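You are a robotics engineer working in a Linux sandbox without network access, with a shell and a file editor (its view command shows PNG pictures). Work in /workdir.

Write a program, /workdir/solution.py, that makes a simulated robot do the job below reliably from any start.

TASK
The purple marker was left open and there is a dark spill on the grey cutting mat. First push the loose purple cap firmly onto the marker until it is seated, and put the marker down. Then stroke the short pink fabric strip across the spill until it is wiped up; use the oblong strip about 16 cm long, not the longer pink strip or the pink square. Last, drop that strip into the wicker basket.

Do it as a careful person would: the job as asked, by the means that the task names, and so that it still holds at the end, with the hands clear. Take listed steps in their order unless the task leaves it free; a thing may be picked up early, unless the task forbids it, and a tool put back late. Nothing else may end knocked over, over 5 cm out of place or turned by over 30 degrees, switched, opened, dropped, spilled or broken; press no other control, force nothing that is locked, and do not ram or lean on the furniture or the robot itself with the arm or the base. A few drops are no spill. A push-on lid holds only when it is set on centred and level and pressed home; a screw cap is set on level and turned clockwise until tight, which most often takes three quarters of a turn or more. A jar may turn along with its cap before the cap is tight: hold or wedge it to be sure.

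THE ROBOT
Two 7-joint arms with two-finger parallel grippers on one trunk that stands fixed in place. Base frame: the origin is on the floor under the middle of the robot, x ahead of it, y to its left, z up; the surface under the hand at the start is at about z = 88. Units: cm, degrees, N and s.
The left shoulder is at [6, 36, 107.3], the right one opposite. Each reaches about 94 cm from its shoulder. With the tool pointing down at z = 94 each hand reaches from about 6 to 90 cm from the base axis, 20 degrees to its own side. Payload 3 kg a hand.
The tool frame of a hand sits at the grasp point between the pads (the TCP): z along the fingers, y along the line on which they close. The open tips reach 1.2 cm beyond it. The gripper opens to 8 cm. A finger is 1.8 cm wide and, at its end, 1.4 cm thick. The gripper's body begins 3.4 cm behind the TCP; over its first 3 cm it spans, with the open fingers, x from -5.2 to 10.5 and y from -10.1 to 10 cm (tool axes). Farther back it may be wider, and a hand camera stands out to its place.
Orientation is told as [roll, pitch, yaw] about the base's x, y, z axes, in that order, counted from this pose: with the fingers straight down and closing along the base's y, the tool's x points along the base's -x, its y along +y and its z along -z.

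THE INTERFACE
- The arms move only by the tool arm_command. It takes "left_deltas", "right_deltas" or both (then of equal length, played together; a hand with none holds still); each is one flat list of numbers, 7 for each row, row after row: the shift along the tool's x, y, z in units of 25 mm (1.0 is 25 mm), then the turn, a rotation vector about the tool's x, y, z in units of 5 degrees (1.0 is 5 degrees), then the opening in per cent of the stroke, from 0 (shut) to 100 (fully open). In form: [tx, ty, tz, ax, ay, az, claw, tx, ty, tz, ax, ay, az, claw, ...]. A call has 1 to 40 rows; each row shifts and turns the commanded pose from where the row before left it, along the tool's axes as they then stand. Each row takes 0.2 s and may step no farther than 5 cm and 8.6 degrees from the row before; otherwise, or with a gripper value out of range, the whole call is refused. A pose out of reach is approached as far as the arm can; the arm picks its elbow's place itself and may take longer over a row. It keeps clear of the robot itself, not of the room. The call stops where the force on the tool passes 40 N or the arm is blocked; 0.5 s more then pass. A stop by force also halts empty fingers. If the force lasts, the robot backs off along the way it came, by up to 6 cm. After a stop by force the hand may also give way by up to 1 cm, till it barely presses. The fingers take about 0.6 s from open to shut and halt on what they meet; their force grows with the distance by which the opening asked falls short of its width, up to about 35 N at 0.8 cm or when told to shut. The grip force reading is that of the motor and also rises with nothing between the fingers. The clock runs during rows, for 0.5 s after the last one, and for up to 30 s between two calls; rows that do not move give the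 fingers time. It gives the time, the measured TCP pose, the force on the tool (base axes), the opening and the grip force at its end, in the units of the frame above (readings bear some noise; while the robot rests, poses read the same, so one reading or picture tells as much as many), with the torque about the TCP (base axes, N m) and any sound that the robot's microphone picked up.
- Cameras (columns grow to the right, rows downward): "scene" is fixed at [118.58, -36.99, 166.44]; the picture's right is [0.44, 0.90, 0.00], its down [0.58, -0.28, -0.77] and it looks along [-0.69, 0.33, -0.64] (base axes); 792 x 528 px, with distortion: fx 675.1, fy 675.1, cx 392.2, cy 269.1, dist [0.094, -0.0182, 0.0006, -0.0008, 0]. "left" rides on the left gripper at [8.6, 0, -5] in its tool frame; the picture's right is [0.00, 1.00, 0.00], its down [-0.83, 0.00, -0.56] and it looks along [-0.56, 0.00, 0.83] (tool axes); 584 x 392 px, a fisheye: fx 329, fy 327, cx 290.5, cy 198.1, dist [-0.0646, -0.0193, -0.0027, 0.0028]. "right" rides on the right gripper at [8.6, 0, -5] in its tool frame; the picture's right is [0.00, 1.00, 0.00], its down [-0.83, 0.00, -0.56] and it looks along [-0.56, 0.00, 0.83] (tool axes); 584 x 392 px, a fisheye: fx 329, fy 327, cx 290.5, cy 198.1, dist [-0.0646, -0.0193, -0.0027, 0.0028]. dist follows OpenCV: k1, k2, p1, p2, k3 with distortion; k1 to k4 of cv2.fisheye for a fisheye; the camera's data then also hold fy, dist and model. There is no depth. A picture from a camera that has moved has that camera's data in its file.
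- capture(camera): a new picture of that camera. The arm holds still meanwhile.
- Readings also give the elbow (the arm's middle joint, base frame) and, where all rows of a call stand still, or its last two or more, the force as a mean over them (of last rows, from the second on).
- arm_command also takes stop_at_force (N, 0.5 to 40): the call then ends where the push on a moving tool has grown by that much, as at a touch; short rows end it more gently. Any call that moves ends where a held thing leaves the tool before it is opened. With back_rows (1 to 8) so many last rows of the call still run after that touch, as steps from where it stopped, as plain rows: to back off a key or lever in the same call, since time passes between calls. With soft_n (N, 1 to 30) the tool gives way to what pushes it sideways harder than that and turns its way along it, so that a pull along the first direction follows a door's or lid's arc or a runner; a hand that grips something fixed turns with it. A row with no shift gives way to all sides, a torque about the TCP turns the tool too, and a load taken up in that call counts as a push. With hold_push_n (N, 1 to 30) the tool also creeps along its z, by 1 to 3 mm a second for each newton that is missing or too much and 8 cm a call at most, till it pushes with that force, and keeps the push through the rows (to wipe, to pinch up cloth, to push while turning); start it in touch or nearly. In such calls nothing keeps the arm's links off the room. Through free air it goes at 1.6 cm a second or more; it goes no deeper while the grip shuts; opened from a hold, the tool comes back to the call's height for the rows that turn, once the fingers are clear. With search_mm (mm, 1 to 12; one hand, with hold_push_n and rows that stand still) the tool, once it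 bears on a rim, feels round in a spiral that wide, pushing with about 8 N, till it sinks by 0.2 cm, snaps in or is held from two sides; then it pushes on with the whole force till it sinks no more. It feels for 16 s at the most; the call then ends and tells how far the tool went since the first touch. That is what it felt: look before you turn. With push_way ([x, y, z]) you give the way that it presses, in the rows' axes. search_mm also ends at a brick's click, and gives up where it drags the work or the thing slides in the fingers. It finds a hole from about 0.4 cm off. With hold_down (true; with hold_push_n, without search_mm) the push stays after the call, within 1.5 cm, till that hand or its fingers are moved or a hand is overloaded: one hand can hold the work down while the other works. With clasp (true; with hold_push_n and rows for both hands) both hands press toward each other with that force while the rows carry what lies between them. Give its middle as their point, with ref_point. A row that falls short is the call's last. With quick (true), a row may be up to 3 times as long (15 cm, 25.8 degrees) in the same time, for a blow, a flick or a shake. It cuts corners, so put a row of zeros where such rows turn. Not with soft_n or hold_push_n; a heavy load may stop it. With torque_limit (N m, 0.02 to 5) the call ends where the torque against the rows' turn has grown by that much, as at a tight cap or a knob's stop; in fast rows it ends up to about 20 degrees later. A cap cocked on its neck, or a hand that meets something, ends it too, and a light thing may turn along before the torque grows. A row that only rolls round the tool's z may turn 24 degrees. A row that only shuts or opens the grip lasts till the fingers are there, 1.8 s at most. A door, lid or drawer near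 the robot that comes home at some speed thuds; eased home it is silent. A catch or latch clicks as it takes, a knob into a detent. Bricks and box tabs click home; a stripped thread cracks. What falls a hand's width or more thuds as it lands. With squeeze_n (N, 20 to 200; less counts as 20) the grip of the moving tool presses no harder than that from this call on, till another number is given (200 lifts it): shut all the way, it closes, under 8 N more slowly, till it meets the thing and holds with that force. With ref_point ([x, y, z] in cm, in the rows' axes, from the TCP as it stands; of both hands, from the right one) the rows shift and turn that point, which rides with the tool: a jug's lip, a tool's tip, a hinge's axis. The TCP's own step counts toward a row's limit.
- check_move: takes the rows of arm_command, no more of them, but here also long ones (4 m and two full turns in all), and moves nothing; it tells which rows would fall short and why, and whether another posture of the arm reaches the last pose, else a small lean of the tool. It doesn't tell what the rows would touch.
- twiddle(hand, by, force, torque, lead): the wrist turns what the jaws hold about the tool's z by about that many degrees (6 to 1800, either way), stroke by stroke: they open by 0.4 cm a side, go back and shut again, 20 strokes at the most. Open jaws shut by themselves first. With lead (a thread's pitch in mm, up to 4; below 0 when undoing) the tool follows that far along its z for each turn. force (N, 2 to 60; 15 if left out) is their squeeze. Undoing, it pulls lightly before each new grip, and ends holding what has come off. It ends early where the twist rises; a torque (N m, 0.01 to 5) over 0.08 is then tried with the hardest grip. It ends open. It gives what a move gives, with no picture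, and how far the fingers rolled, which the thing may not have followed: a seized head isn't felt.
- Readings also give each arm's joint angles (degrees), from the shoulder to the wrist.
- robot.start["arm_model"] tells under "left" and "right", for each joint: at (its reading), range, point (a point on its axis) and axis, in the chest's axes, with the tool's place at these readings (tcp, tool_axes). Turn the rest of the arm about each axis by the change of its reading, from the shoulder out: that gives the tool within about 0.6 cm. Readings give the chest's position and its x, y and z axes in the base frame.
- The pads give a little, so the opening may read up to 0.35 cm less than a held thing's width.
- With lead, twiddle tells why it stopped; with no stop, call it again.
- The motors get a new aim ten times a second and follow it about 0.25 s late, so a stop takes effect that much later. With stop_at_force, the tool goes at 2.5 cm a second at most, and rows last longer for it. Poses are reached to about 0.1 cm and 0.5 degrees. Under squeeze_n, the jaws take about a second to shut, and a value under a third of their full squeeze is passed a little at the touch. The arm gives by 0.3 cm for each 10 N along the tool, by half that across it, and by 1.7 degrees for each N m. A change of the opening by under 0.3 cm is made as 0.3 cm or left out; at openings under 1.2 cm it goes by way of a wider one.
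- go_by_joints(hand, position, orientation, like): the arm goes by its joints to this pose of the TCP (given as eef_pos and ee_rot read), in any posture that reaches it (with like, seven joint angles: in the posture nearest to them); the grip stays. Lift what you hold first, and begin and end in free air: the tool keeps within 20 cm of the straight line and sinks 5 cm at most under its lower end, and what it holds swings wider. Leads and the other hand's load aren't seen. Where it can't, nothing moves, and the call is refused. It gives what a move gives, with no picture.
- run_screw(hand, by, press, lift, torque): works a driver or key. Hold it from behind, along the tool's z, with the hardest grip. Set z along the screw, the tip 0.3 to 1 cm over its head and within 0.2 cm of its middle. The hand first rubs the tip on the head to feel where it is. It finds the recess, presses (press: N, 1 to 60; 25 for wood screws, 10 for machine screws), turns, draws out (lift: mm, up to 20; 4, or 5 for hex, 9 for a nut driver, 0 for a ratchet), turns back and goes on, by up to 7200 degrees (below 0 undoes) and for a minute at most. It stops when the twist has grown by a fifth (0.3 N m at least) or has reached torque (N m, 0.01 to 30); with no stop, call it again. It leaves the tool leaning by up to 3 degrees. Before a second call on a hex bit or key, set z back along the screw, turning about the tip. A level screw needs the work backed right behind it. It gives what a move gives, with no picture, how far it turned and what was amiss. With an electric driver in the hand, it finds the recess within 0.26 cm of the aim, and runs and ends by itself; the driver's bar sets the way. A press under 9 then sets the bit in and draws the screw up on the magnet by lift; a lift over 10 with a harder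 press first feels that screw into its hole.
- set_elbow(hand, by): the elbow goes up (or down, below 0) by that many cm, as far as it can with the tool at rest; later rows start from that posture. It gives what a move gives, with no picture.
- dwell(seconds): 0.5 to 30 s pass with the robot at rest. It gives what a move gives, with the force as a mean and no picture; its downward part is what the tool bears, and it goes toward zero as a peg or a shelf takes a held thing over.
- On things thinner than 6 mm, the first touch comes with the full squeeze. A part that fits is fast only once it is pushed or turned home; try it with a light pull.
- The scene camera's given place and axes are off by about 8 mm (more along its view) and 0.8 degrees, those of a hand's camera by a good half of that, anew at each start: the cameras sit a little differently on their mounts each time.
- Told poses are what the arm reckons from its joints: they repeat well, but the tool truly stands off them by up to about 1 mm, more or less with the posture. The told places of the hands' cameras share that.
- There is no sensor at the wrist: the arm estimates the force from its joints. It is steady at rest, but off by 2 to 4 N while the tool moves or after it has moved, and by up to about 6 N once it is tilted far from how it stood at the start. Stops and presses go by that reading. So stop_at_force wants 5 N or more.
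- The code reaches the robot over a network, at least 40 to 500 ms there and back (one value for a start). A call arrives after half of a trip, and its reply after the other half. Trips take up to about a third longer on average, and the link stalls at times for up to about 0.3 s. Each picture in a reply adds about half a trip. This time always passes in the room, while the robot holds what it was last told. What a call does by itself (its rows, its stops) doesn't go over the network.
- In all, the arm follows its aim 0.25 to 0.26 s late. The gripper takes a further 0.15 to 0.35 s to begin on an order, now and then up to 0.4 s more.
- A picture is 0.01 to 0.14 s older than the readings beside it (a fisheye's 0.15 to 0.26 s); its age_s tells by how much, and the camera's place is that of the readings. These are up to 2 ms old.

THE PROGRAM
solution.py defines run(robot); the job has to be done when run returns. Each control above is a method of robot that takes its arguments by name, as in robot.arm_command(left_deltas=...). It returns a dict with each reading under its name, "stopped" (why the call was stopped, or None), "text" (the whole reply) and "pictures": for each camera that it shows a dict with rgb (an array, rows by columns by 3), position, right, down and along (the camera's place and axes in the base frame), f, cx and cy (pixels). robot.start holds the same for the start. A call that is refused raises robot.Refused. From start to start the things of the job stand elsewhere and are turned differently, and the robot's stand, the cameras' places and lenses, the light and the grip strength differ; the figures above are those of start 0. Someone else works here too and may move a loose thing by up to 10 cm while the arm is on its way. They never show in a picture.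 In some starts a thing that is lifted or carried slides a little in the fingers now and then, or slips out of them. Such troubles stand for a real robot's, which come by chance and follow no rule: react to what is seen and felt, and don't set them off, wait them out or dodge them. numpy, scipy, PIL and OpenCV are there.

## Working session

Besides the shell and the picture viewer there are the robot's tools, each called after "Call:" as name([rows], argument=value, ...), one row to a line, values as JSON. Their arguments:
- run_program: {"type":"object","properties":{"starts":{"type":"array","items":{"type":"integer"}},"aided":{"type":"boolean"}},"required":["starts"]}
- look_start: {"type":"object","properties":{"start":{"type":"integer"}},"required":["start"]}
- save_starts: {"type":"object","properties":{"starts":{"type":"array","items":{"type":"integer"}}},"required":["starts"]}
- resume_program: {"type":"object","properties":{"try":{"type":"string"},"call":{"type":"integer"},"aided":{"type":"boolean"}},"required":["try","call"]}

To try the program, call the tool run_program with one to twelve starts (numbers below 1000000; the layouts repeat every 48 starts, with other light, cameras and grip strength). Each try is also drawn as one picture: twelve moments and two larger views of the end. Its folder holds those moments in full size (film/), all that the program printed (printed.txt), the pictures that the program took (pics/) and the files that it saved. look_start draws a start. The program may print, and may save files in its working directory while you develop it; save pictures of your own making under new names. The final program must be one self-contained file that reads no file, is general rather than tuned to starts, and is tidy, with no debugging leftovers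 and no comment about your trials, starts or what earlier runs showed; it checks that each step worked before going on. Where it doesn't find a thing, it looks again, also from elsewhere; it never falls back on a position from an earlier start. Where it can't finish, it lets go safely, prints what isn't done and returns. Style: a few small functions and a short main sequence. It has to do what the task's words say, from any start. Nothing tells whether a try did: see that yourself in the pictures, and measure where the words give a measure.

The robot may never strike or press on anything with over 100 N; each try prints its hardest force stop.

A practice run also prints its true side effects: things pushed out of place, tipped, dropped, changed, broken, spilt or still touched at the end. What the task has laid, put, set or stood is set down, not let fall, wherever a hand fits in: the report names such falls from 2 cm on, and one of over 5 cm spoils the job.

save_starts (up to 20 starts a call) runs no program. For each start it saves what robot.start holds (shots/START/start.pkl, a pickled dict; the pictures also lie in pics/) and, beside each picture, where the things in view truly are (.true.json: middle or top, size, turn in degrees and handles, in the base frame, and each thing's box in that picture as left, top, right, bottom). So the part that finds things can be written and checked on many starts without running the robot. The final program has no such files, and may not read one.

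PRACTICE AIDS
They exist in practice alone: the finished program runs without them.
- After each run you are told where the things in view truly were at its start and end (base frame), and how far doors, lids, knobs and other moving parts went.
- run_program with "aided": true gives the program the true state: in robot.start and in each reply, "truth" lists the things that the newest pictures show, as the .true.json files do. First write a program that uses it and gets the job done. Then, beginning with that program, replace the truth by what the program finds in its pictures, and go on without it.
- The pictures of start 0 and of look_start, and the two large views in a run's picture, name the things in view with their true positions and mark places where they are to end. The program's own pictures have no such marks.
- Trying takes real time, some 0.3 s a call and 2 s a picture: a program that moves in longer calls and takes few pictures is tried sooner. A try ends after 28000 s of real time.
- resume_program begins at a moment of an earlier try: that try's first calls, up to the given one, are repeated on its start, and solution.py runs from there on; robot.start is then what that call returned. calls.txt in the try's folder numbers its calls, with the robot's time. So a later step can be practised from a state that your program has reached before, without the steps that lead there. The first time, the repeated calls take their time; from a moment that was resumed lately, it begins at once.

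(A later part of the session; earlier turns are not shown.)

View /workdir/runs/020_start26/film.png

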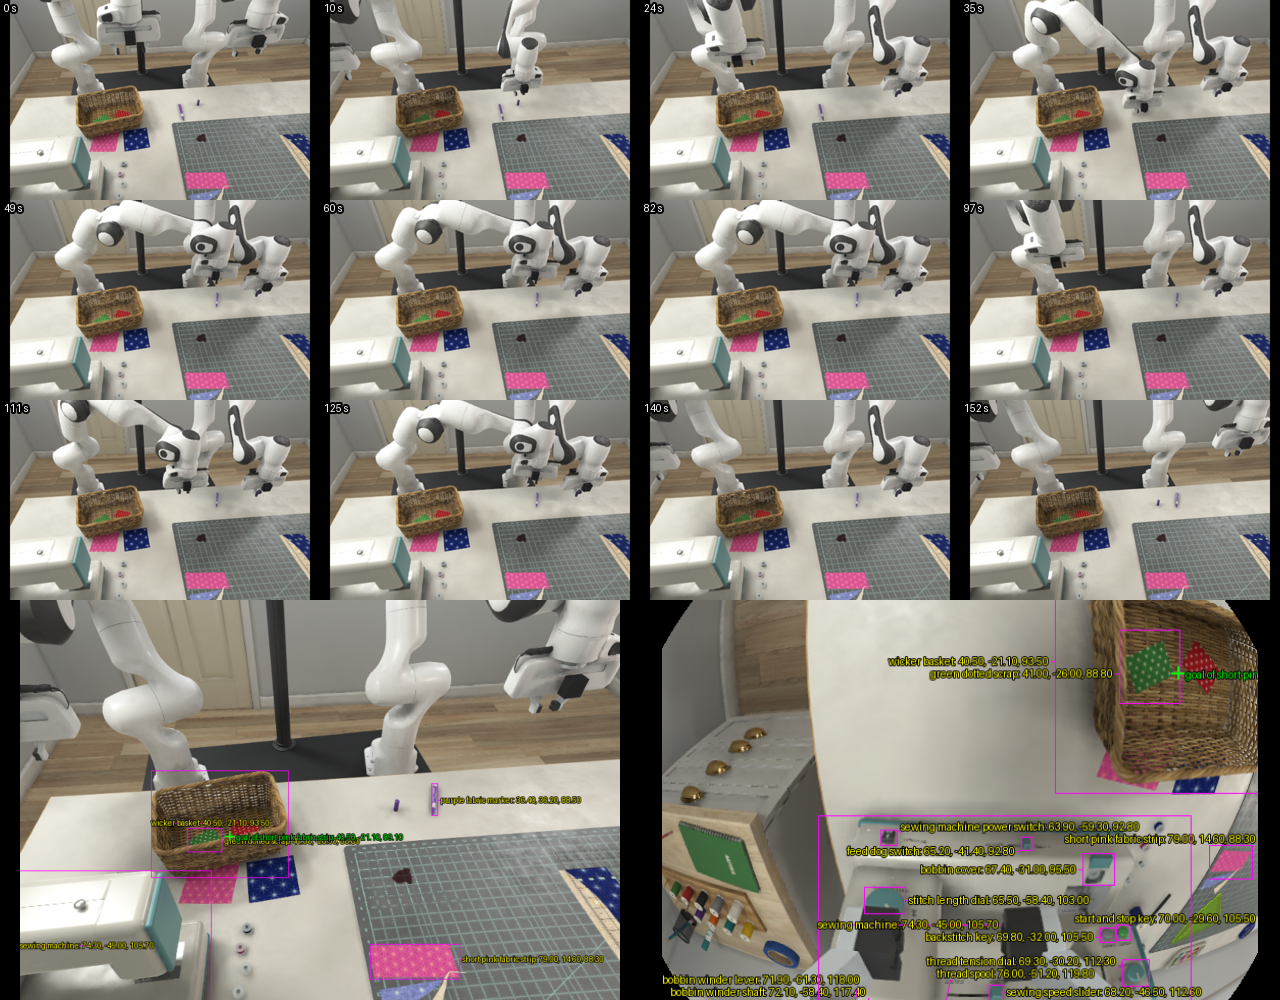

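```bash
cd /workdir && cat p1_see.py
```

```text
"""Cap the purple marker, wipe up the spill with the short pink strip, drop the strip in the basket.

Lengths are in cm, angles in degrees, forces in N; places are in the base frame unless said otherwise.
"""
from collections import namedtuple
from contextlib import suppress
from itertools import product
from types import SimpleNamespace

import cv2
import numpy as np
from scipy.optimize import least_squares
from scipy.spatial.transform import Rotation

X, Y, Z = np.eye(3)
DOWN = np.diag([-1.0, 1.0, -1.0])

# The things. Round ones are lists of (place along the axis, radius).
TABLE = 88.0
MAT = TABLE + 0.3
RIM = TABLE + 11.0
BASKET_HALF = np.array([15.0, 11.0])
STRIP_SIZE = np.array([16.0, 6.3])
CAP = [(-1.8, 0.42), (-1.6, 0.6), (1.8, 0.6)]
CAP_HALF, CAP_RADIUS = 1.8, 0.6
BARREL_RADIUS, BARREL_MIDDLE, SEAT, NIB = 0.55, -1.6, 3.85, 6.4
CAPPED_LENGTH = 14.05

# The hand, in tool axes.
FINGERTIP = 1.2
GRIP_DEPTH = 0.8
PAD = np.array([0.2, 0.43, 0.27])
BODY = np.array([[x, side * y, z] for x, y in ((3.2, 10.1), (-3.2, 10.1), (-5.2, 2.5), (10.5, 3.0))
                 for side in (-1, 1) for z in (-3.4, -9.0)])

# Heights of the grasp point.
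LOW, HIGH, CARRY, LOOKOUT = TABLE + 8.5, RIM + 4, RIM + 15, RIM + 22
MARKER_GRIP = TABLE + BARREL_RADIUS + GRIP_DEPTH
OVER_CLOTH = MAT + FINGERTIP + 0.7

# Where the right hand holds the marker out to the left one, and where that one waits.
MEETING = np.array([52.0, 10.0, HIGH])
WAITING = np.array([42.0, 54.0, LOW])

# Cloth is pressed with the fingertips' edges.
CLOTH_LEAN = 13

STILL = [0.0] * 6

Rod = namedtuple("Rod", "centre way")
Patch = namedtuple("Patch", "centre way size area")


class Failed(Exception):
    """A step that did not work."""


# ---------------------------------------------------------------- geometry

def unit(v):
    return np.asarray(v, float) / np.linalg.norm(v, axis=-1, keepdims=True)


def turn(axis, degrees):
    return Rotation.from_rotvec(unit(axis) * np.radians(degrees)).as_matrix()


def heading(v):
    return np.degrees(np.arctan2(v[1], v[0]))


def level(degrees):
    return turn(Z, degrees)[:, 0]


def at_height(point, z):
    return np.array([point[0], point[1], z])


def apart(a, b):
    return np.hypot(a[0] - b[0], a[1] - b[1])


def wrapped(degrees, period=360):
    return (degrees + period / 2) % period - period / 2


def tool(yaw=0.0, lean=0.0):
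    """Tool axes with the fingers down, turned by yaw and pointing ahead by lean."""
    return turn(Z, yaw) @ turn(Y, -lean) @ DOWN


def patch_of(points):
    """The smallest rectangle round points that lie in a level plane."""
    flat = points[:, :2].astype(np.float32)
    centre, size, angle = cv2.minAreaRect(flat)
    way = level(angle if size[0] > size[1] else angle + 90)
    return Patch(at_height(centre, points[0, 2]), way, np.sort(size)[::-1], cv2.contourArea(flat))


def basket_distance(offsets, way):
    """Signed distance from the rim's outer edge, for level offsets from the basket's middle."""
    corner = 3.0
    q = np.abs(offsets[..., :2] @ turn(Z, heading(way))[:2, :2]) - BASKET_HALF + corner
    return np.linalg.norm(np.maximum(q, 0), axis=-1) + np.minimum(q.max(-1), 0) - corner


# ---------------------------------------------------------------- pictures

def disc(size):
    return cv2.getStructuringElement(cv2.MORPH_ELLIPSE, (size, size))


def opened(mask, size):
    return cv2.morphologyEx(mask.astype(np.uint8), cv2.MORPH_OPEN, disc(size))


def closed(mask, size):
    return cv2.morphologyEx(mask.astype(np.uint8), cv2.MORPH_CLOSE, disc(size))


def outlines(mask, least):
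    found, _ = cv2.findContours(mask.astype(np.uint8), cv2.RETR_EXTERNAL, cv2.CHAIN_APPROX_NONE)
    return [c[:, 0].astype(np.float32) for c in found if cv2.contourArea(c) >= least]


class Picture:
    """A white-balanced picture with its camera's geometry."""

    def __init__(self, data, shift=0.0):
        self.eye = np.array(data["position"], float) + shift
        self.axes = np.array([data["right"], data["down"], data["along"]], float)
        self.lens = np.array([[data["f"], 0, data["cx"]], [0, data["fy"], data["cy"]], [0, 0, 1.0]])
        self.dist = np.array(data["dist"], float)
        self.model = cv2.fisheye if data["model"] == "fisheye" else cv2
        rgb = cv2.GaussianBlur(data["rgb"].astype(np.float32), (0, 0), 0.6)
        greys = rgb[(rgb.min(2) > 0.75 * rgb.max(2)) & (rgb.max(2) > 50)]
        cast = np.median(greys / greys.mean(1, keepdims=True), axis=0)
        self.rgb = (rgb / cast).astype(np.float32)
        self.hue, self.sat, self.value = cv2.split(cv2.cvtColor(self.rgb, cv2.COLOR_RGB2HSV))

    def pixels(self, points):
        """Where points show; those far outside the view get (-1, -1)."""
        seen = (points.reshape(-1, 1, 3) - self.eye) @ self.axes.T
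        px, _ = self.model.projectPoints(seen, np.zeros(3), np.zeros(3), self.lens, self.dist)
        px[unit(seen)[..., 2] < 0.45] = -1
        return px.reshape(points.shape[:-1] + (2,)).astype(np.float32)

    def rays(self, px):
        flat = self.model.undistortPoints(np.reshape(px, (-1, 1, 2)).astype(float), self.lens, self.dist)
        return unit(np.c_[flat[:, 0], np.ones(len(flat))] @ self.axes)

    def on_plane(self, px, point, normal=Z):
        rays = self.rays(px)
        return self.eye + rays * ((point - self.eye) @ normal / (rays @ normal))[:, None]

    def coloured(self, hue, spread, least_sat):
        return (np.abs(wrapped(self.hue - hue)) < spread) & (self.sat > least_sat) & (self.value > 22)

    def pink(self):
        return opened(closed(self.coloured(332, 16, 0.38) & (self.value > 70), 5), 3)

    def purple(self):
        """Outlines of the purple parts, cut where the colour has dropped to half, in fine pixels."""
        fine = 3
        core = cv2.dilate(opened(self.coloured(268, 17, 0.25), 2), disc(3))
        chroma = (self.rgb[..., 2] - self.rgb[..., 1]) * (core & self.coloured(268, 26, 0))
        edge = chroma - np.maximum(0.45 * cv2.dilate(chroma, disc(5)), 5)
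        mask = closed(cv2.resize(edge, None, fx=fine, fy=fine) > 0, 2 * fine + 1)
        return [(c + 0.5) / fine - 0.5 for c in outlines(mask, 6 * fine ** 2)]


def camera_shift(picture, place, axes, gap):
    """How far a hand camera truly sits from its told place, in tool axes, from its two black pads."""
    pads = np.array([place + axes @ ((PAD + Y * gap / 2) * [1, side, 1]) for side in (-1, 1)])
    seen = []
    for u, v in picture.pixels(pads).astype(int):
        window = picture.value[v - 60:v + 60, u - 55:u + 55]
        dark = opened(window < 1.3 * np.percentile(window, 7) + 12, 11)
        _, _, stats, centres = cv2.connectedComponentsWithStats(dark)
        seen.append(centres[1 + stats[1:, cv2.CC_STAT_AREA].argmax()] + [u - 55, v - 60])
    fit = least_squares(lambda shift: np.cross(pads - picture.eye - shift, picture.rays(np.array(seen))).ravel(),
                        np.zeros(3))
    return axes.T @ fit.x


def fit_rod(picture, outline, shape, rod_of, start, stiffness=0.0):
    """Fit a round thing's silhouette to an outline; gives the rod and the misfit in cm.

    rod_of turns the free numbers into a Rod; stiffness draws them toward start.
    """
    rays = picture.rays(outline)
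    sight = unit(rays.mean(0))
    across = unit(np.cross(picture.axes[1], sight))
    angles = np.linspace(0, 2 * np.pi, 36, endpoint=False)
    circle = np.c_[np.cos(angles), np.sin(angles)]
    sides = circle @ [across, np.cross(sight, across)]
    reach = (rays / (rays @ sight)[:, None]) @ sides.T
    inside = outline[reach.argmax(0), 1] < picture.rgb.shape[0] - 3
    distance = np.linalg.norm(rod_of(start).centre - picture.eye)

    def misfit(numbers):
        centre, way = rod_of(numbers)
        first = unit(np.cross(way, sight + 0.01 * across))
        ring = circle @ [first, np.cross(way, first)]
        points = np.vstack([centre + along * way + radius * ring for along, radius in shape]) - picture.eye
        model = ((points / (points @ sight)[:, None]) @ sides.T).max(0)
        return np.r_[(model - reach.max(0))[inside] * distance, np.multiply(stiffness, numbers - start)]

    fit = least_squares(misfit, start, loss="soft_l1", f_scale=0.05, diff_step=None, x_scale="jac")
    return rod_of(fit.x), np.sqrt(np.mean(fit.fun[:inside.sum()] ** 2))


# ---------------------------------------------------------------- finding the things

def purple_parts(picture):
    """The marker (way: toward its nib) or None, the patch of its front part, and the other purple outlines."""
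    parts = [(patch_of(picture.on_plane(c, Z * (TABLE + BARREL_RADIUS))), c) for c in picture.purple()]
    parts = [(p, c) for p, c in parts if 1.0 < p.size[0] < 10 and 0.35 < p.size[1] < 2.8 and p.centre[0] > 15]
    for (barrel, _), (front, _) in product(parts, parts):
        step = front.centre - barrel.centre
        in_line = np.linalg.norm(np.cross(step, barrel.way)) < 0.9
        if barrel.size[0] > 6 and front.size[0] < 5.5 and in_line and 5.5 < np.linalg.norm(step) < 8.2:
            marker = Rod(barrel.centre - BARREL_MIDDLE * unit(step), unit(step))
            return marker, front, [c for p, c in parts if p is not barrel and p is not front]
    return None, None, [c for _, c in parts]


def see_marker(picture):
    return purple_parts(picture)[0]


def see_marker_length(picture):
    """The lying marker's whole length, with what sits on its nib, or None."""
    marker, front, _ = purple_parts(picture)
    return marker and NIB + (front.centre - marker.centre) @ marker.way + front.size[0] / 2


def shows_mouth(picture, cap):
    """Whether the end that the cap's way points to is a dark hole."""
    def brightness(points):
        return cv2.remap(picture.value, picture.pixels(points[None]), None, cv2.INTER_LINEAR)

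    end = cap.centre + np.outer(np.linspace(CAP_HALF - 0.4, CAP_HALF + 0.2, 13), cap.way)
    return brightness(end).min() < 0.43 * np.median(brightness(end - CAP_HALF * cap.way))


def see_cap(picture):
    """The loose cap, standing or lying (way: toward its mouth), or None."""
    fits = []
    for outline in purple_parts(picture)[2]:
        high, low = (patch_of(picture.on_plane(outline, Z * (TABLE + up))) for up in (CAP_HALF, CAP_RADIUS))
        standing, misfit = fit_rod(picture, outline, CAP, lambda n: Rod(at_height(n, high.centre[2]), -Z),
                                   high.centre[:2])
        fits.append((0.7 * misfit, standing))
        lying, misfit = fit_rod(picture, outline, CAP, lambda n: Rod(at_height(n, low.centre[2]), level(n[2])),
                                np.r_[low.centre[:2], heading(low.way)])
        near = Rod(lying.centre, lying.way * np.sign(lying.way @ (picture.eye - lying.centre)))
        fits.append((misfit, near if shows_mouth(picture, near) else Rod(near.centre, -near.way)))
    misfit, cap = min(fits, key=lambda fit: fit[0], default=(np.inf, None))
    return cap if misfit < 0.25 else None


def see_held_cap(picture, place, axes, expected):
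    """The cap between the fingers of the hand that took the picture, or None. Like expected, it is in tool axes."""
    def distance(outline):
        return np.linalg.norm((picture.on_plane(outline, place, axes[:, 2] - axes[:, 0]).mean(0) - place) @ axes)

    def rod_of(slid):
        centre = expected.centre + slid[0] * np.cross(Y, expected.way) + slid[1] * expected.way
        return Rod(place + axes @ centre, axes @ turn(Y, slid[2]) @ expected.way)

    outline = min(picture.purple(), key=distance, default=None)
    if outline is None or distance(outline) > 3:
        return None
    cap, misfit = fit_rod(picture, outline, CAP, rod_of, np.zeros(3), [0.5, 0.02, 0.025])
    return Rod((cap.centre - place) @ axes, cap.way @ axes) if misfit < 0.12 else None


def see_held_marker(picture, place, axes):
    """The marker in the other hand, whose pose is given, or None."""
    parts = [(picture.on_plane(c, place, axes[:, 1]) - place) @ axes for c in picture.purple()]
    parts = [p for p in parts if -8 < p[:, 0].mean() < 8 and abs(p[:, 2].mean() - GRIP_DEPTH) < 3.5]
    if len(parts) < 2:
        return None
    points = np.vstack(parts)
    dx, dz, x, z = cv2.fitLine(points[:, ::2].astype(np.float32), cv2.DIST_L2, 0, 0.001, 0.001)[:, 0]
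    way, through = np.array([dx, 0, dz]) * -np.sign(dx), np.array([x, 0, z])
    centre = through + way * (((points - through) @ way).max() - NIB)
    return Rod(place + axes @ centre, axes @ way)


def pink_patches(picture, height=MAT):
    patches = [patch_of(picture.on_plane(c, Z * height)) for c in outlines(picture.pink(), 60)]
    return [p for p in patches if p.area > 15]


def shows_pink(picture, point):
    u, v = picture.pixels(point).astype(int)
    return picture.pink()[v - 30:v + 30, u - 40:u + 40].mean() > 0.3


def see_strip(picture):
    """The pink patch that has the short strip's size, or None."""
    fitting = [p for p in pink_patches(picture)
               if np.all(np.abs(p.size - STRIP_SIZE) < [2.0, 1.2]) and p.area > 0.75 * p.size.prod()]
    return min(fitting, key=lambda p: np.abs(p.size - STRIP_SIZE).sum(), default=None)


def see_used_strip(picture, near):
    """The strip in any shape: the pink patch close to where it was let go, or None."""
    fitting = [p for p in pink_patches(picture) if apart(p.centre, near) < 12 and p.area < 1.2 * STRIP_SIZE.prod()]
    return min(fitting, key=lambda p: apart(p.centre, near), default=None)


def see_strip_in(picture, basket):
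    patches = pink_patches(picture, TABLE + 1.5)
    return next((p for p in patches if basket_distance(p.centre - basket.centre, basket.way) < -3), None)


def stains(picture):
    """Outlines, in the mat's plane, of dark reddish marks that have the greenish grey mat round them."""
    red, green, blue = cv2.split(cv2.GaussianBlur(picture.rgb, (0, 0), 1.0) + 4)
    ground = cv2.medianBlur(np.clip(green, 0, 255).astype(np.uint8), 201)
    pink = cv2.dilate(opened(picture.coloured(332, 25, 0.45) & (red > 0.9 * ground), 2), disc(9))
    mask = (red > 1.1 * green) & (blue > 0.93 * green) & (red > blue) & (red < 1.05 * ground) & (pink == 0)
    found = []
    for outline in outlines(closed(opened(mask, 3), 5), 8):
        filled = cv2.fillPoly(np.zeros(mask.shape, np.uint8), [outline.astype(np.int32)], 1)
        around = cv2.dilate(filled, disc(31)) > cv2.dilate(filled, disc(5))
        if np.mean(picture.sat[around] < 0.3) > 0.6 and np.percentile((green / red)[around], 85) > 1.01:
            found.append(picture.on_plane(outline, Z * MAT))
    return found


def see_spill(picture):
    patches = [patch_of(s) for s in stains(picture)]
    fitting = [p for p in patches if 4 < p.area < 80 and p.size[0] < 2.5 * p.size[1] and 30 < p.centre[0] < 85]
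    return max(fitting, key=lambda p: p.area, default=None)


def see_remains(picture, spill):
    """What is left of the spill, or None."""
    left = [s for s in stains(picture) if apart(s.mean(0), spill.centre) < spill.size[0] / 2 + 1.5]
    return patch_of(np.vstack(left)) if sum(patch_of(s).area for s in left) > 0.1 else None


def see_basket(picture):
    """The basket (centre: the middle of its rim), by matching its outline in a view from above, or None."""
    step = 0.4
    grid = np.stack(np.meshgrid(np.arange(0, 100, step), np.arange(-100, 60, step), RIM), -1)[:, :, 0]
    grain = cv2.blur(np.abs(picture.value - cv2.blur(picture.value, (5, 5))), (5, 5)) / (picture.value + 20)
    straw = closed(picture.coloured(33, 14, 0.36), 5) * np.clip(grain / 0.04, 0, 1)
    top = cv2.remap(straw.astype(np.float32), picture.pixels(grid), None, cv2.INTER_LINEAR)
    offsets = step * np.stack(np.meshgrid(*[np.arange(-52, 53)] * 2), -1)

    def match(angle):
        d = basket_distance(offsets, level(angle))
        inner, outer = (d > -1.6) & (d <= 0), (d > 0) & (d < 1.6)
        score = cv2.filter2D(top, -1, inner / inner.sum() - outer / outer.sum(), borderType=cv2.BORDER_CONSTANT)
        best = np.unravel_index(score.argmax(), score.shape)
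        return score[best], angle, best

    rough = max(map(match, range(0, 180, 6)))[1]
    score, angle, best = max(map(match, range(rough - 4, rough + 5)))
    return Rod(grid[best], level(angle)) if score > 0.3 else None
```

```bash
cd /workdir && cat p2_act.py
```

```text
# ---------------------------------------------------------------- the arms

class Arm:
    """One arm with its gripper and its camera. Both arms share the newest readings."""

    def __init__(self, robot, side, readings):
        self.robot, self.side, self.readings = robot, side, readings
        self.sign = 1 if side == "left" else -1
        self.shoulder = np.array([6.0, 36.0 * self.sign, 107.3])
        self.opening = min(self.gap, 8.0)
        self.snapped, self.origin = False, None
        self.shift = camera_shift(Picture(robot.start["pictures"][side]), self.place, self.axes, self.gap)

    @property
    def place(self):
        return np.array(self.readings[self.side + "_eef_pos"], float)

    @property
    def axes(self):
        return Rotation.from_euler("xyz", self.readings[self.side + "_ee_rot"], degrees=True).as_matrix() @ DOWN

    @property
    def gap(self):
        return self.readings[self.side + "_finger_gap"]

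    @property
    def holds(self):
        return self.opening == 0 and 0.07 < self.gap < 2

    def look(self):
        return Picture(self.robot.capture(camera=self.side)["pictures"][self.side], self.axes @ self.shift)

    def look_from_afar(self):
        return Picture(self.robot.capture(camera="scene")["pictures"]["scene"])

    def look_down_on(self, spot):
        self.travel(at_height((np.clip(spot[0], 28, 54), spot[1]), LOOKOUT), tool(0, -20))
        return self.look()

    def play(self, rows, **options):
        """Run rows at the present opening; tells whether they were stopped."""
        for first in range(0, len(rows), 40):
            flat = [float(v) for row in rows[first:first + 40] for v in (*row, self.opening / 0.08)]
            held = self.holds
            self.readings.update(self.robot.arm_command(**{self.side + "_deltas": flat}, **options))
            self.snapped |= "snap" in self.readings["text"]
            if held and not self.holds or "left the tool" in self.readings["text"]:
                raise Failed("a held thing slipped out of the fingers")
            if self.readings["stopped"]:
                return True
        return False

    def move(self, *poses, step=4.0, **options):
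        """Go in straight lines through poses, each (place, axes); with stop_at_force, a touch may end it."""
        place, axes, rows = self.place, self.axes, []
        for next_place, next_axes in poses:
            shift, swing = next_place - place, Rotation.from_matrix(axes.T @ next_axes).as_rotvec(degrees=True)
            count = int(np.ceil(max(np.linalg.norm(shift) / step, np.linalg.norm(swing) / 7.5) - 1e-6))
            for _ in range(count):
                rows.append([*shift @ axes / count / 2.5, *swing / count / 5])
                axes = axes @ Rotation.from_rotvec(swing / count, degrees=True).as_matrix()
            place = next_place
        stopped = self.play(rows, **options)
        if "stop_at_force" not in options and (stopped or np.linalg.norm(self.place - place) > 1.5):
            raise Failed(f"the {self.side} hand did not get where it should")

    def rest_yaw(self, place):
        """The tool's yaw at a place with the wrist in the middle of its range."""
        return heading(place - self.shoulder) - 45 * self.sign

    def overreach(self, place, axes):
        """How much too far out a pose is for the arm."""
        wrist = place - 21.4 * axes[:, 2] - self.shoulder
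        return max(0.0, np.hypot(*wrist[:2]) - 8.8 - np.sqrt(70.5 ** 2 - wrist[2] ** 2))

    def reachable(self, place, axes):
        """The pose, drawn in toward the shoulder as far as the arm needs."""
        return place - self.overreach(place, axes) * unit(at_height(place - self.shoulder, 0)), axes

    def travel(self, place, axes, clear=HIGH):
        """Go to a pose over the things on the table, turning the way the wrist allows."""
        ends = [(self.place, self.axes), (place, axes)]
        poses = [(at_height(p, max(p[2], clear)), a) for p, a in ends] if apart(place, self.place) > 5 else ends[:]
        yaws = [wrapped(heading(-a[:, 0]) - self.rest_yaw(p)) for p, a in ends]
        if abs(yaws[0] - yaws[1]) > 150:
            middle = at_height((self.place + place) / 2, max(poses[0][0][2], clear))
            poses.insert(1, (middle, tool(self.rest_yaw(middle) + np.mean(yaws))))
        self.move(*[self.reachable(*pose) for pose in poses + ends[1:]])

    def rise(self, height):
        self.move(self.reachable(at_height(self.place, height), self.axes), step=3)

    def grip(self, opening):
        self.opening = opening
        self.play([STILL])

    def press(self, force, opening):
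        self.opening = opening
        self.play([STILL] * 8, hold_push_n=force, hold_down=True)

    def park(self):
        self.travel(np.array([45.0, 50.0 * self.sign, LOOKOUT]), tool())


# ---------------------------------------------------------------- taking and putting down

def search(arm, see, guess):
    """Look for a thing from above: where it is expected, then round about."""
    for offset in ((0, 0), (-12, 0), (0, 20), (0, -20), (15, 0), (0, 40), (0, -40)):
        spot = guess[:2] + offset
        spot[1] = arm.sign * np.clip(arm.sign * spot[1], -20, 70)
        thing = see(arm.look_down_on(spot)) or see(arm.look_from_afar())
        if thing:
            return thing
    raise Failed("it is nowhere to be seen")


def find_basket(job):
    for _ in range(3):
        guess = job.basket.centre
        job.basket = search(job.right, see_basket, guess)
        if apart(job.basket.centre, guess) < 6:
            return


def stand_by(job):
    """Take the left hand out of the right one's way, to wait low over the bare table."""
    job.left.travel(WAITING, tool(), clear=LOW)


def crowding(basket, place, axes):
    """How far the body of a hand in this pose reaches into the margin round the basket."""
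    return max(0.0, 1.5 - basket_distance(place + BODY @ axes.T - basket.centre, basket.way).min())


def grasp_across(arm, basket, place, yaw, lean=0.0):
    """The pose for a grasp. Where wrist or basket forbid the yaw, the hand comes askew, opened wider."""
    def cost(twist):
        out_of_range = abs(wrapped(yaw + twist - arm.rest_yaw(place))) > 145
        swing = abs(wrapped(yaw + twist - heading(-arm.axes[:, 0])))
        return out_of_range, 40 * crowding(basket, place, tool(yaw + twist, lean)) + abs(twist) + 0.3 * swing

    twist = min(range(-60, 61, 5), key=cost)
    arm.opening = 3.0 + abs(twist) / 15
    return place, tool(yaw + twist, lean)


def draw_clear(job, thing):
    """Reach behind a thing with the left hand's tip, leaning away from the basket, and draw it into the open."""
    arm, offset = job.left, at_height(thing.centre - job.basket.centre, 0)
    if basket_distance(offset, job.basket.way) < -2:
        raise Failed("it lies in the basket")
    away = unit(offset - (offset @ thing.way) * thing.way)
    behind = at_height(thing.centre - 1.6 * away, TABLE + BARREL_RADIUS)
    tip, lean = (job.held_cap.centre + CAP_HALF * job.held_cap.way, 27) if arm.holds else (FINGERTIP * Z, 20)
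    choices = [tool(heading(-away) + twist, lean) for twist in sorted(range(-45, 46, 5), key=abs)]
    axes = min(choices, key=lambda axes: crowding(job.basket, behind - axes @ tip, axes))
    place = behind - axes @ tip
    job.right.park()
    arm.grip(0)
    arm.travel(place + 7 * away + 2 * Z, axes)
    arm.move((place + 2 * Z, axes), (place, axes), step=0.5, stop_at_force=8)
    arm.move((arm.place + 10 * away, axes), step=0.5)
    arm.rise(HIGH)


def approach(job, arm, see, thing, grasp_of):
    """Close in on a thing until a picture from just above it shows it where it was aimed at."""
    height = HIGH
    for _ in range(8):
        aim, axes = grasp_of(thing)
        arm.travel(at_height(aim, height), axes)
        thing = see(arm.look()) or search(arm, see, thing.centre)
        place, axes = grasp_of(thing)
        if apart(place, aim) < 6 and crowding(job.basket, place, axes) > 1:
            draw_clear(job, thing)
            raise Failed("it lay too close to the basket")
        if apart(place, aim) < 0.9 and height == LOW:
            return thing
        height = LOW if apart(place, aim) < 6 else HIGH
    raise Failed("it does not show twice in the same place")


def pick(arm, place, axes):
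    """Feel down round the cap or the marker, shut the fingers on it and lift it."""
    arm.travel(at_height(place, LOW), axes)
    arm.move((place, axes), step=2, stop_at_force=8)
    if arm.place[2] > place[2] + 0.7:
        arm.rise(HIGH)
        raise Failed("something is in the hand's way")
    arm.grip(0)
    if not 0.7 < arm.gap < 1.7:
        arm.grip(3.0)
    arm.origin = place, axes
    arm.rise(LOW)
    if not arm.holds:
        raise Failed("the fingers did not close on it")


def set_down(arm, place, axes):
    """Lower what the hand holds until it touches, let go and rise."""
    arm.travel(place + 3 * Z, axes)
    arm.move((place, axes), stop_at_force=6)
    arm.grip(3.0)
    arm.rise(LOW + 2)


def give_back(job):
    """Put what the hands hold back where it was taken from, and take the hands out of the way."""
    stand_by(job)
    for arm in (job.right, job.left):
        if arm.holds:
            set_down(arm, *arm.origin)
        arm.park()


# ---------------------------------------------------------------- the marker

def take_cap(job):
    """Take a standing cap by its top, a lying one across, with its mouth toward the hand's camera."""
    arm = job.left

    def grasp_of(cap):
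        if cap.way[2]:
            return grasp_across(arm, job.basket, at_height(cap.centre, TABLE + 2 * CAP_HALF - 0.7), 0)
        place = at_height(cap.centre - 0.7 * cap.way, TABLE + 1.45)
        return grasp_across(arm, job.basket, place, heading(-cap.way), -15)

    if job.right.holds:
        give_back(job)
    job.right.park()
    job.cap = approach(job, arm, see_cap, job.cap, grasp_of)
    place, axes = grasp_of(job.cap)
    pick(arm, place, axes)
    way = Z if job.cap.way[2] else level(heading(axes[:, 0])) @ axes
    job.held_cap = Rod((job.cap.centre - place) @ axes * [1, 0, 1], way)


def take_marker(job):
    """Take the marker at its middle, with the nib pointing away from the hand's camera."""
    arm = job.right

    def grasp_of(marker):
        return grasp_across(arm, job.basket, at_height(marker.centre, MARKER_GRIP), heading(marker.way))

    stand_by(job)
    find_basket(job)
    job.marker = approach(job, arm, see_marker, job.marker, grasp_of)
    pick(arm, *grasp_of(job.marker))


def facing(marker, across, cap, standoff):
    """The left hand's pose that holds the cap's mouth in line with the marker, so far ahead of its nib."""
    axes = np.column_stack([across, np.cross(across, marker.way), -marker.way])
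    pitch = np.degrees(np.arctan2(cap.way[0], cap.way[2]))
    axes = turn(marker.way, -pitch / 4) @ axes @ turn(Y, -pitch)
    return marker.centre + marker.way * (NIB + standoff + CAP_HALF) - axes @ cap.centre, axes


def line_up(job):
    """Hold cap and marker out toward each other and see how they sit in the fingers."""
    left, right = job.left, job.right
    if apart(right.place, MEETING) > 4:
        stand_by(job)
    right.travel(MEETING, tool(70, 25))
    expected, upright = Rod(right.place + GRIP_DEPTH * right.axes[:, 2], -right.axes[:, 0]), Rod(1.1 * Z, Z)
    left.move(facing(expected, right.axes[:, 1], upright, 12))
    left.move(facing(expected, right.axes[:, 1], upright, 4), step=2)
    picture = left.look()
    cap = see_held_cap(picture, left.place, left.axes, job.held_cap)
    marker = see_held_marker(picture, right.place, right.axes)
    if not (cap and marker) or apart(marker.centre, expected.centre) > 1.8 or marker.way @ expected.way < 0.95:
        give_back(job)
        raise Failed("cap and marker do not both sit well in the fingers")
    return cap, marker


def push_cap_on(job):
    """Slip the cap over the nib in the air, feel for the seat and push until it snaps."""
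    cap, marker = line_up(job)
    left, across = job.left, job.right.axes[:, 1]
    left.snapped = False
    left.move(facing(marker, across, cap, 4), facing(marker, across, cap, 0.7), step=1.5)
    left.move(facing(marker, across, cap, SEAT - NIB - 0.5), step=0.4, stop_at_force=5)
    for _ in range(3):
        if not left.snapped:
            left.play([STILL] * 3, hold_push_n=27, search_mm=3, push_way=cap.way.tolist())
    if left.snapped:
        job.capped = True
        left.grip(3.0)
        left.move((left.place - 5 * left.axes[:, 2], left.axes), step=2)
    left.move((left.place + 9 * marker.way, left.axes), step=2)
    if not job.capped:
        raise Failed("the cap did not snap on")


def put_marker_down(job):
    """Lay the marker where it was found, a little back to leave room for the cap, and look at the cap's seat."""
    yaw = heading(job.home.way)
    spots = [at_height(job.home.centre + turn(Z, yaw) @ [-2, aside, 0], MARKER_GRIP) for aside in range(15)]
    spot = min(spots, key=lambda spot: crowding(job.basket, spot, tool(yaw)))
    stand_by(job)
    set_down(job.right, spot, tool(yaw))
    job.marker = Rod(spot, job.home.way)
    length = see_marker_length(job.right.look()) or search(job.right, see_marker_length, spot)
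    job.capped = abs(length - CAPPED_LENGTH) < 0.55
    if not job.capped:
        raise Failed("the cap is not seated")


def close_marker(job):
    if not (job.capped or job.left.holds):
        take_cap(job)
    if not job.right.holds:
        take_marker(job)
    if not job.capped:
        push_cap_on(job)
    put_marker_down(job)


# ---------------------------------------------------------------- the strip

def take_strip(job, arm):
    """Press the edges of the open fingertips on the strip and pinch up a fold across its middle."""
    def grasp_of(strip):
        place, out = at_height(strip.centre, OVER_CLOTH), heading(strip.centre - arm.shoulder)
        yaw = out + wrapped(heading(strip.way) + 90 - out, 180) * (strip.size[0] > 1.6 * strip.size[1])
        choices = [tool(yaw, CLOTH_LEAN + more) for more in (0, 3, 6)]
        return arm.reachable(place, min(choices, key=lambda axes: arm.overreach(place, axes)))

    def see(picture):
        return see_used_strip(picture, job.strip.centre) if job.used else see_strip(picture)

    (job.right if arm is job.left else job.left).park()
    arm.opening = 4.0
    job.strip = approach(job, arm, see, job.strip, grasp_of)
    arm.origin = grasp_of(job.strip)
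    arm.move(arm.origin, step=2, stop_at_force=8)
    if not shows_pink(arm.look(), job.strip.centre):
        arm.rise(LOW)
        raise Failed("the strip is no longer under the fingers")
    job.used = True
    arm.press(8, 4.0)
    arm.press(8, 0)
    if not arm.holds:
        arm.grip(4.0)
        arm.rise(LOW)
        raise Failed("the pinch caught no cloth")


def stroke(job, arm):
    """Stroke the held strip to and fro over the spill, then draw it aside to where the right hand reaches it."""
    middle, axes = at_height(job.remains.centre, OVER_CLOTH), tool(0, CLOTH_LEAN)
    arm.rise(OVER_CLOTH + 0.7)
    arm.move((middle + [6, 3, 0.7], axes), (middle + [6, 3, 0], axes), step=1.5)
    arm.press(6, 0)
    middle[2] = arm.place[2]
    ends = product((3, 4.5, 2, -2, -4.5, -3), (-4.5, 5.5))
    arm.move(*[(middle + [x, y, 0], axes) for y, x in ends], step=1.4, hold_push_n=6, hold_down=True)
    spots = [at_height(job.spill.centre, OVER_CLOTH + 0.2) + [8.5, -y, 0] for y in range(14)]
    spot = min(spots, key=lambda spot: job.right.overreach(spot, tool()))
    arm.move((at_height(arm.place, spot[2]), axes), (spot, axes), step=1.5)


def wipe_spill(job):
    """Wipe, leave the strip beside the spill's place and look at that place from two sides."""
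    arm = min(job.left, job.right, key=lambda arm: apart(job.strip.centre, arm.shoulder))
    take_strip(job, arm)
    try:
        stroke(job, arm)
    finally:
        job.strip = job.strip._replace(centre=at_height(arm.place, MAT))
        arm.grip(4.0)
        arm.rise(LOW + 2)
    for offset in ((0, 0), (-3, -5)):
        arm.travel(at_height(job.spill.centre[:2] + offset, LOW + 2), tool(), clear=LOW)
        remains = see_remains(arm.look(), job.spill)
        if remains:
            job.remains = remains
            raise Failed("some of the spill is left")


def drop_strip(job):
    """Hang the strip into the basket, let go and see that it lies there."""
    arm = job.right
    if not arm.holds:
        take_strip(job, arm)
    try:
        arm.rise(CARRY)
        find_basket(job)
        arm.move(*[(at_height(job.basket.centre, height), tool()) for height in (CARRY, RIM + 1)], step=3)
    finally:
        job.strip = job.strip._replace(centre=at_height(arm.place, MAT))
    arm.grip(6.0)
    arm.rise(CARRY)
    search(arm, lambda picture: see_strip_in(picture, job.basket), job.basket.centre)


# ---------------------------------------------------------------- the job

def survey(job):
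    """Find everything in the first pictures and one from over the marker; search for what they do not show."""
    start = job.left.robot.start["pictures"]
    views = [Picture(start[arm.side], arm.axes @ arm.shift) for arm in (job.left, job.right)]
    views.append(Picture(start["scene"]))

    def find(see, arm, views):
        return next(filter(None, map(see, views)), None) or search(arm, see, arm.place)

    job.basket = find(see_basket, job.right, views[1:])
    job.right.park()
    job.strip = find(see_strip, job.left, views)
    views.insert(0, job.left.look_down_on(find(see_marker, job.left, views).centre + 5 * Y))
    job.marker = job.home = find(see_marker, job.left, views)
    job.cap = find(see_cap, job.left, views)
    job.spill = job.remains = find(see_spill, job.left, views)


def run(robot):
    readings = dict(robot.start)
    job = SimpleNamespace(left=Arm(robot, "left", readings), right=Arm(robot, "right", readings),
                          capped=False, used=False)
    steps = [(survey, "find the things"), (close_marker, "cap the marker and put it down"),
             (wipe_spill, "wipe up the spill"), (drop_strip, "drop the strip into the basket")]
    for number, (step, name) in enumerate(steps):
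        for _ in range(10):
            try:
                step(job)
                break
            except (Failed, robot.Refused) as trouble:
                print(f"Trying to {name}: {trouble}.")
        else:
            print("Not done:", "; ".join(name for _, name in steps[number:]))
            if job.left.holds or job.right.holds:
                with suppress(Failed, robot.Refused):
                    give_back(job)
            return
    print("Done.")
```

```bash
cd /workdir && cat dbg.py build.sh lg.sh && ls runs && ./lg.sh 020_start26 12 26 260
```

```text
# ======== development logging (not part of the final program)
import traceback as _tb, sys as _sys, time as _time
_run = run
_NAMES = {'purple marker cap': 'cap', 'purple fabric marker': 'mk', 'short pink fabric strip': 'strip', 'wicker basket': 'bask'}

def _f(v, n=2):
    if isinstance(v, str): return v
    if isinstance(v, tuple) and hasattr(v, '_fields'): return '(' + ' '.join(_f(x, n) for x in v) + ')'
    if isinstance(v, tuple): return ' '.join(_f(x, n) for x in v[:2])
    if v is None: return 'None'
    return str(np.round(np.asarray(v, float), n).tolist()).replace(' ', '')

class _Spy:
    def __init__(s, robot):
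        s._r, s.start, s.Refused, s.n, s.last = robot, robot.start, robot.Refused, 0, robot.start
        s.log = open('log.txt', 'w'); s.truth(robot.start)
        if 'scene' not in (robot.start.get('pictures') or {}) or 'left_eef_pos' not in robot.start:
            s.start = dict(robot.arm_command(left_deltas=[0, 0, -1.5, 0, 0, 0, 100.] * 4, right_deltas=[0, 0, 0, 0, 0, 0, 100.] * 4)); s.last = s.start
            s.start['pictures'] = {c: robot.capture(camera=c)['pictures'][c] for c in ('left', 'right', 'scene')}
    def w(s, *a):
        s.log.write(' '.join(map(str, a)) + '\n'); s.log.flush()
    def truth(s, r):
        out = []
        for t in r.get('truth', []):
            if t['name'] in _NAMES: out.append('%s %s y%s t%s' % (_NAMES[t['name']], _f(t['centre']), t.get('yaw'), t.get('tilt')))
            if 'offcut' in t['name']: s.w('      # OFF', t['name'][:4], t['centre'], [v for k, v in t.items() if 'corner' in k])
        if out: s.w('      TRUE', ' | '.join(out))
    def __getattr__(s, name):
        def call(**kw):
            who = '>'.join(f.name for f in _tb.extract_stack()[:-1] if f.name not in ('run', 'call', 'play', 'move', '<module>', 'look', 'wrapper'))
            who = who[who.find('>', max(0, who.find('_go'))) + 1:] if '_go' in who else who
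            r = getattr(s._r, name)(**kw); s.n += 1
            if name == 'capture':
                s.w(s.n, 'capture', kw['camera'], who); s.truth(r)
            elif name == 'arm_command':
                s.last = r
                h = 'left' if 'left_deltas' in kw else 'right'
                extra = [l for l in r['text'].split('\n') if l and not l.startswith(('left_', 'right_', 'chest', 'clock', 'left joints', 'right joints', 'truth'))]
                s.w(s.n, 't%.1f' % r['clock'], h[0].upper(), who, 'rows', len(kw[h + '_deltas']) // 7, {k: v for k, v in kw.items() if 'deltas' not in k and k != 'push_way'} or '',
                    _f(r[h + '_eef_pos']), _f(r[h + '_ee_rot'], 1), 'F', _f(r[h + '_wrist_force'], 1), 'gap', r['left_finger_gap'], r['right_finger_gap'], 'gf', r[h + '_gripper_force'],
                    'q', _f(r[h + '_joint angles'], 0).replace('.0', ''), '; '.join(e[:150] for e in extra))
                s.w('      #', r['left_eef_pos'], r['left_ee_rot'], r['right_eef_pos'], r['right_ee_rot'])
            else:
                s.w(s.n, name, r.get('text'))
            return r
        return call

def _go(spy):
    _run(spy)

def run(robot):
    spy = _Spy(robot)
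    def wrap(name):
        fn = globals()[name]
        def wrapper(*a, **k):
            t = _time.process_time(); r = fn(*a, **k); spy.w('      ->', name, _f(r), '%.1fs' % (_time.process_time() - t)); return r
        globals()[name] = wrapper
        return name, fn
    saved = [wrap(n) for n in list(globals()) if n.startswith('see_') or n == 'camera_shift']
    import builtins
    globals()['print'] = lambda *a: (spy.w('!!', *a), builtins.print('[%d t%.0f]' % (spy.n, spy.last['clock']), *a))
    try:
        _go(spy)
    except Exception:
        spy.w(_tb.format_exc()); builtins.print(_tb.format_exc()[-700:])
    finally:
        globals().update(saved)
#!/bin/sh
cd /workdir
if [ "$1" = final ]; then cat p1_see.py p2_act.py > solution.py; else cat p1_see.py p2_act.py dbg.py > solution.py; fi
cat p1_see.py p2_act.py > prog.py
python3 -c "import solution" && echo built
#!/bin/sh
# lg.sh RUN FROM TO : log excerpt
grep -v '^      #' /workdir/runs/$1/log.txt | awk -v a=$2 -v b=$3 '/^[0-9]+ /{n=$1} n+0>=a+0 && n+0<=b+0' | sed -e 's/stopped in row [0-9]* ([a-z]* hand): the force on the tool changed.*/TOUCH/' -e 's/ yNone tNone//' -e 's/close_marker>//' -e 's/ | strip.* | bask[^|]*/ /' -e 's/ q \[[^]]*\]//' | cut -c1-${4:-300}
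003_start0
004_start0
005_start0
006_start0
007_start0
008_start0
009_start0
009_start13
010_start1
010_start2
010_start20
010_start29
010_start3
010_start4
010_start5
010_start6
011_start5
012_start10
012_start11
012_start20
012_start7
012_start8
012_start9
013_start10
014_start20
015_start20
016_start10
016_start12
016_start13
016_start20
016_start21
016_start23
016_start32
016_start5
017_start1
017_start11
017_start2
017_start20
017_start3
017_start4
017_start5
017_start6
017_start7
017_start8
018_start1
018_start20
018_start3
018_start4
018_start5
019_start14
019_start15
019_start16
019_start17
019_start18
019_start19
020_start15
020_start22
020_start24
020_start25
020_start26
020_start27
020_start28
12 t17.1 L take_cap>pick>rise rows 2  [37.89,24.7,96.49] [0.0,-0.2,-0.4] F [1.1,1.2,0.1] gap 1.21 8.0 gf 30.8 
13 t20.4 L take_marker>stand_by>travel rows 9  [41.93,53.95,96.41] [-0.2,-0.1,0.0] F [0.8,1.7,-0.6] gap 1.21 8.0 gf 30.8 
14 t23.6 R take_marker>find_basket>search>look_down_on>travel rows 8  [40.03,-20.83,121.0] [0.0,19.9,0.0] F [1.2,0.7,-2.2] gap 1.21 8.0 gf 0.0 
15 capture right take_marker>find_basket>search>look_down_on
      TRUE mk [41.8,14.4,88.5] y-94.0 t90 | cap [42.2,53.9,95.3] y-94.0 t0
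      -> see_basket ([40.8,-20.8,99.0] [-0.12,0.99,0.0]) 0.2s
16 t27.1 R take_marker>approach>travel rows 10  [41.58,14.31,102.95] [-0.2,-0.1,-3.8] F [1.0,0.7,-1.2] gap 1.21 3.04 gf 0.0 
17 capture right take_marker>approach
      TRUE mk [41.8,14.4,88.5] y-94.0 t90 | cap [42.2,53.9,95.3] y-94.0 t0
      -> see_marker ([42.02,14.36,88.55] [1.0,-0.07,0.0]) 0.0s
18 t29.5 R take_marker>approach>travel rows 2  [42.0,14.41,96.55] [0.3,0.0,-3.9] F [2.5,-0.1,-1.1] gap 1.21 3.04 gf 0.0 
19 capture right take_marker>approach
      TRUE mk [41.8,14.4,88.5] y-94.0 t90 | cap [42.2,53.9,95.3] y-94.0 t0
      -> see_marker ([42.05,14.35,88.55] [1.0,-0.07,0.0]) 0.0s
20 t30.9 R take_marker>pick>travel rows 1  [42.07,14.31,96.44] [-0.2,0.0,-3.9] F [1.3,0.0,-1.5] gap 1.21 3.04 gf 0.0 
21 t34.5 R take_marker>pick rows 4 {'stop_at_force': 8} [42.08,14.42,89.67] [0.2,-0.1,-3.9] F [2.4,0.4,2.7] gap 1.21 3.04 gf 0.1 
22 t35.9 R take_marker>pick>grip rows 1  [43.24,17.56,94.77] [6.4,-3.7,-4.0] F [2.0,0.0,-1.9] gap 1.21 0.0 gf 0.8 stops so far: 1, the hardest at 824 N; stopped in row 1 (right hand): the force on the tool passed its limit at 824 N (the readings are from after
23 t37.0 R take_marker>pick>grip rows 1  [43.23,17.5,94.85] [6.4,-3.9,-3.9] F [0.0,0.8,-1.1] gap 1.21 3.0 gf 0.1 stops so far: 1, the hardest at 824 N
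24 t38.0 R take_marker>pick>rise rows 1  [43.23,17.51,96.55] [6.5,-3.9,-3.9] F [1.4,0.1,-0.5] gap 1.21 3.0 gf 0.2 stops so far: 1, the hardest at 824 N
!! Trying to cap the marker and put it down: the fingers did not close on it.
25 t38.9 L take_marker>stand_by>travel rows 1  [42.02,54.04,96.49] [-0.2,-0.1,0.0] F [-0.6,0.0,0.9] gap 1.21 3.0 gf 31.6 stops so far: 1, the hardest at 824 N
26 t42.5 R take_marker>find_basket>search>look_down_on>travel rows 13  [40.77,-20.77,120.96] [0.0,20.0,0.0] F [0.8,0.9,-1.8] gap 1.21 3.0 gf 0.1 stops so far: 1, the hardest at 824 N
```

```bash
cd /workdir && cat > x2.py <<'EOF'
import numpy as np
def run(robot):
    for c in ('right','scene'):
        r = robot.capture(camera=c)
        for t in r.get('truth', []):
            if 'marker' in t['name']: print(c, t['name'], t['centre'], t.get('yaw'), t.get('tilt'))
    r = robot.dwell(seconds=0.5)
    print(r['right_eef_pos'], r['right_wrist_force'], r['right_finger_gap'], r['right_torque'])
EOF
cp x2.py solution.py; sed -n 15,26p runs/020_start26/calls.txt | cut -c1-200; grep -n "824" runs/020_start26/log.txt | head -1 | cut -c1-900
```

```text
15 23.8 s capture
16 27.1 s arm_command
17 27.3 s capture
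18 29.5 s arm_command
19 29.7 s capture
20 30.9 s arm_command
21 34.5 s arm_command
22 35.9 s arm_command
23 37.0 s arm_command
24 38.0 s arm_command
25 38.9 s arm_command
26 42.5 s arm_command
58:22 t35.9 R close_marker>take_marker>pick>grip rows 1  [43.24,17.56,94.77] [6.4,-3.7,-4.0] F [2.0,0.0,-1.9] gap 1.21 0.0 gf 0.8 q [40,23,16,109,-9,41,65] stops so far: 1, the hardest at 824 N; stopped in row 1 (right hand): the force on the tool passed its limit at 824 N (the readings are from after the stop); the commanded pose is now the m
```

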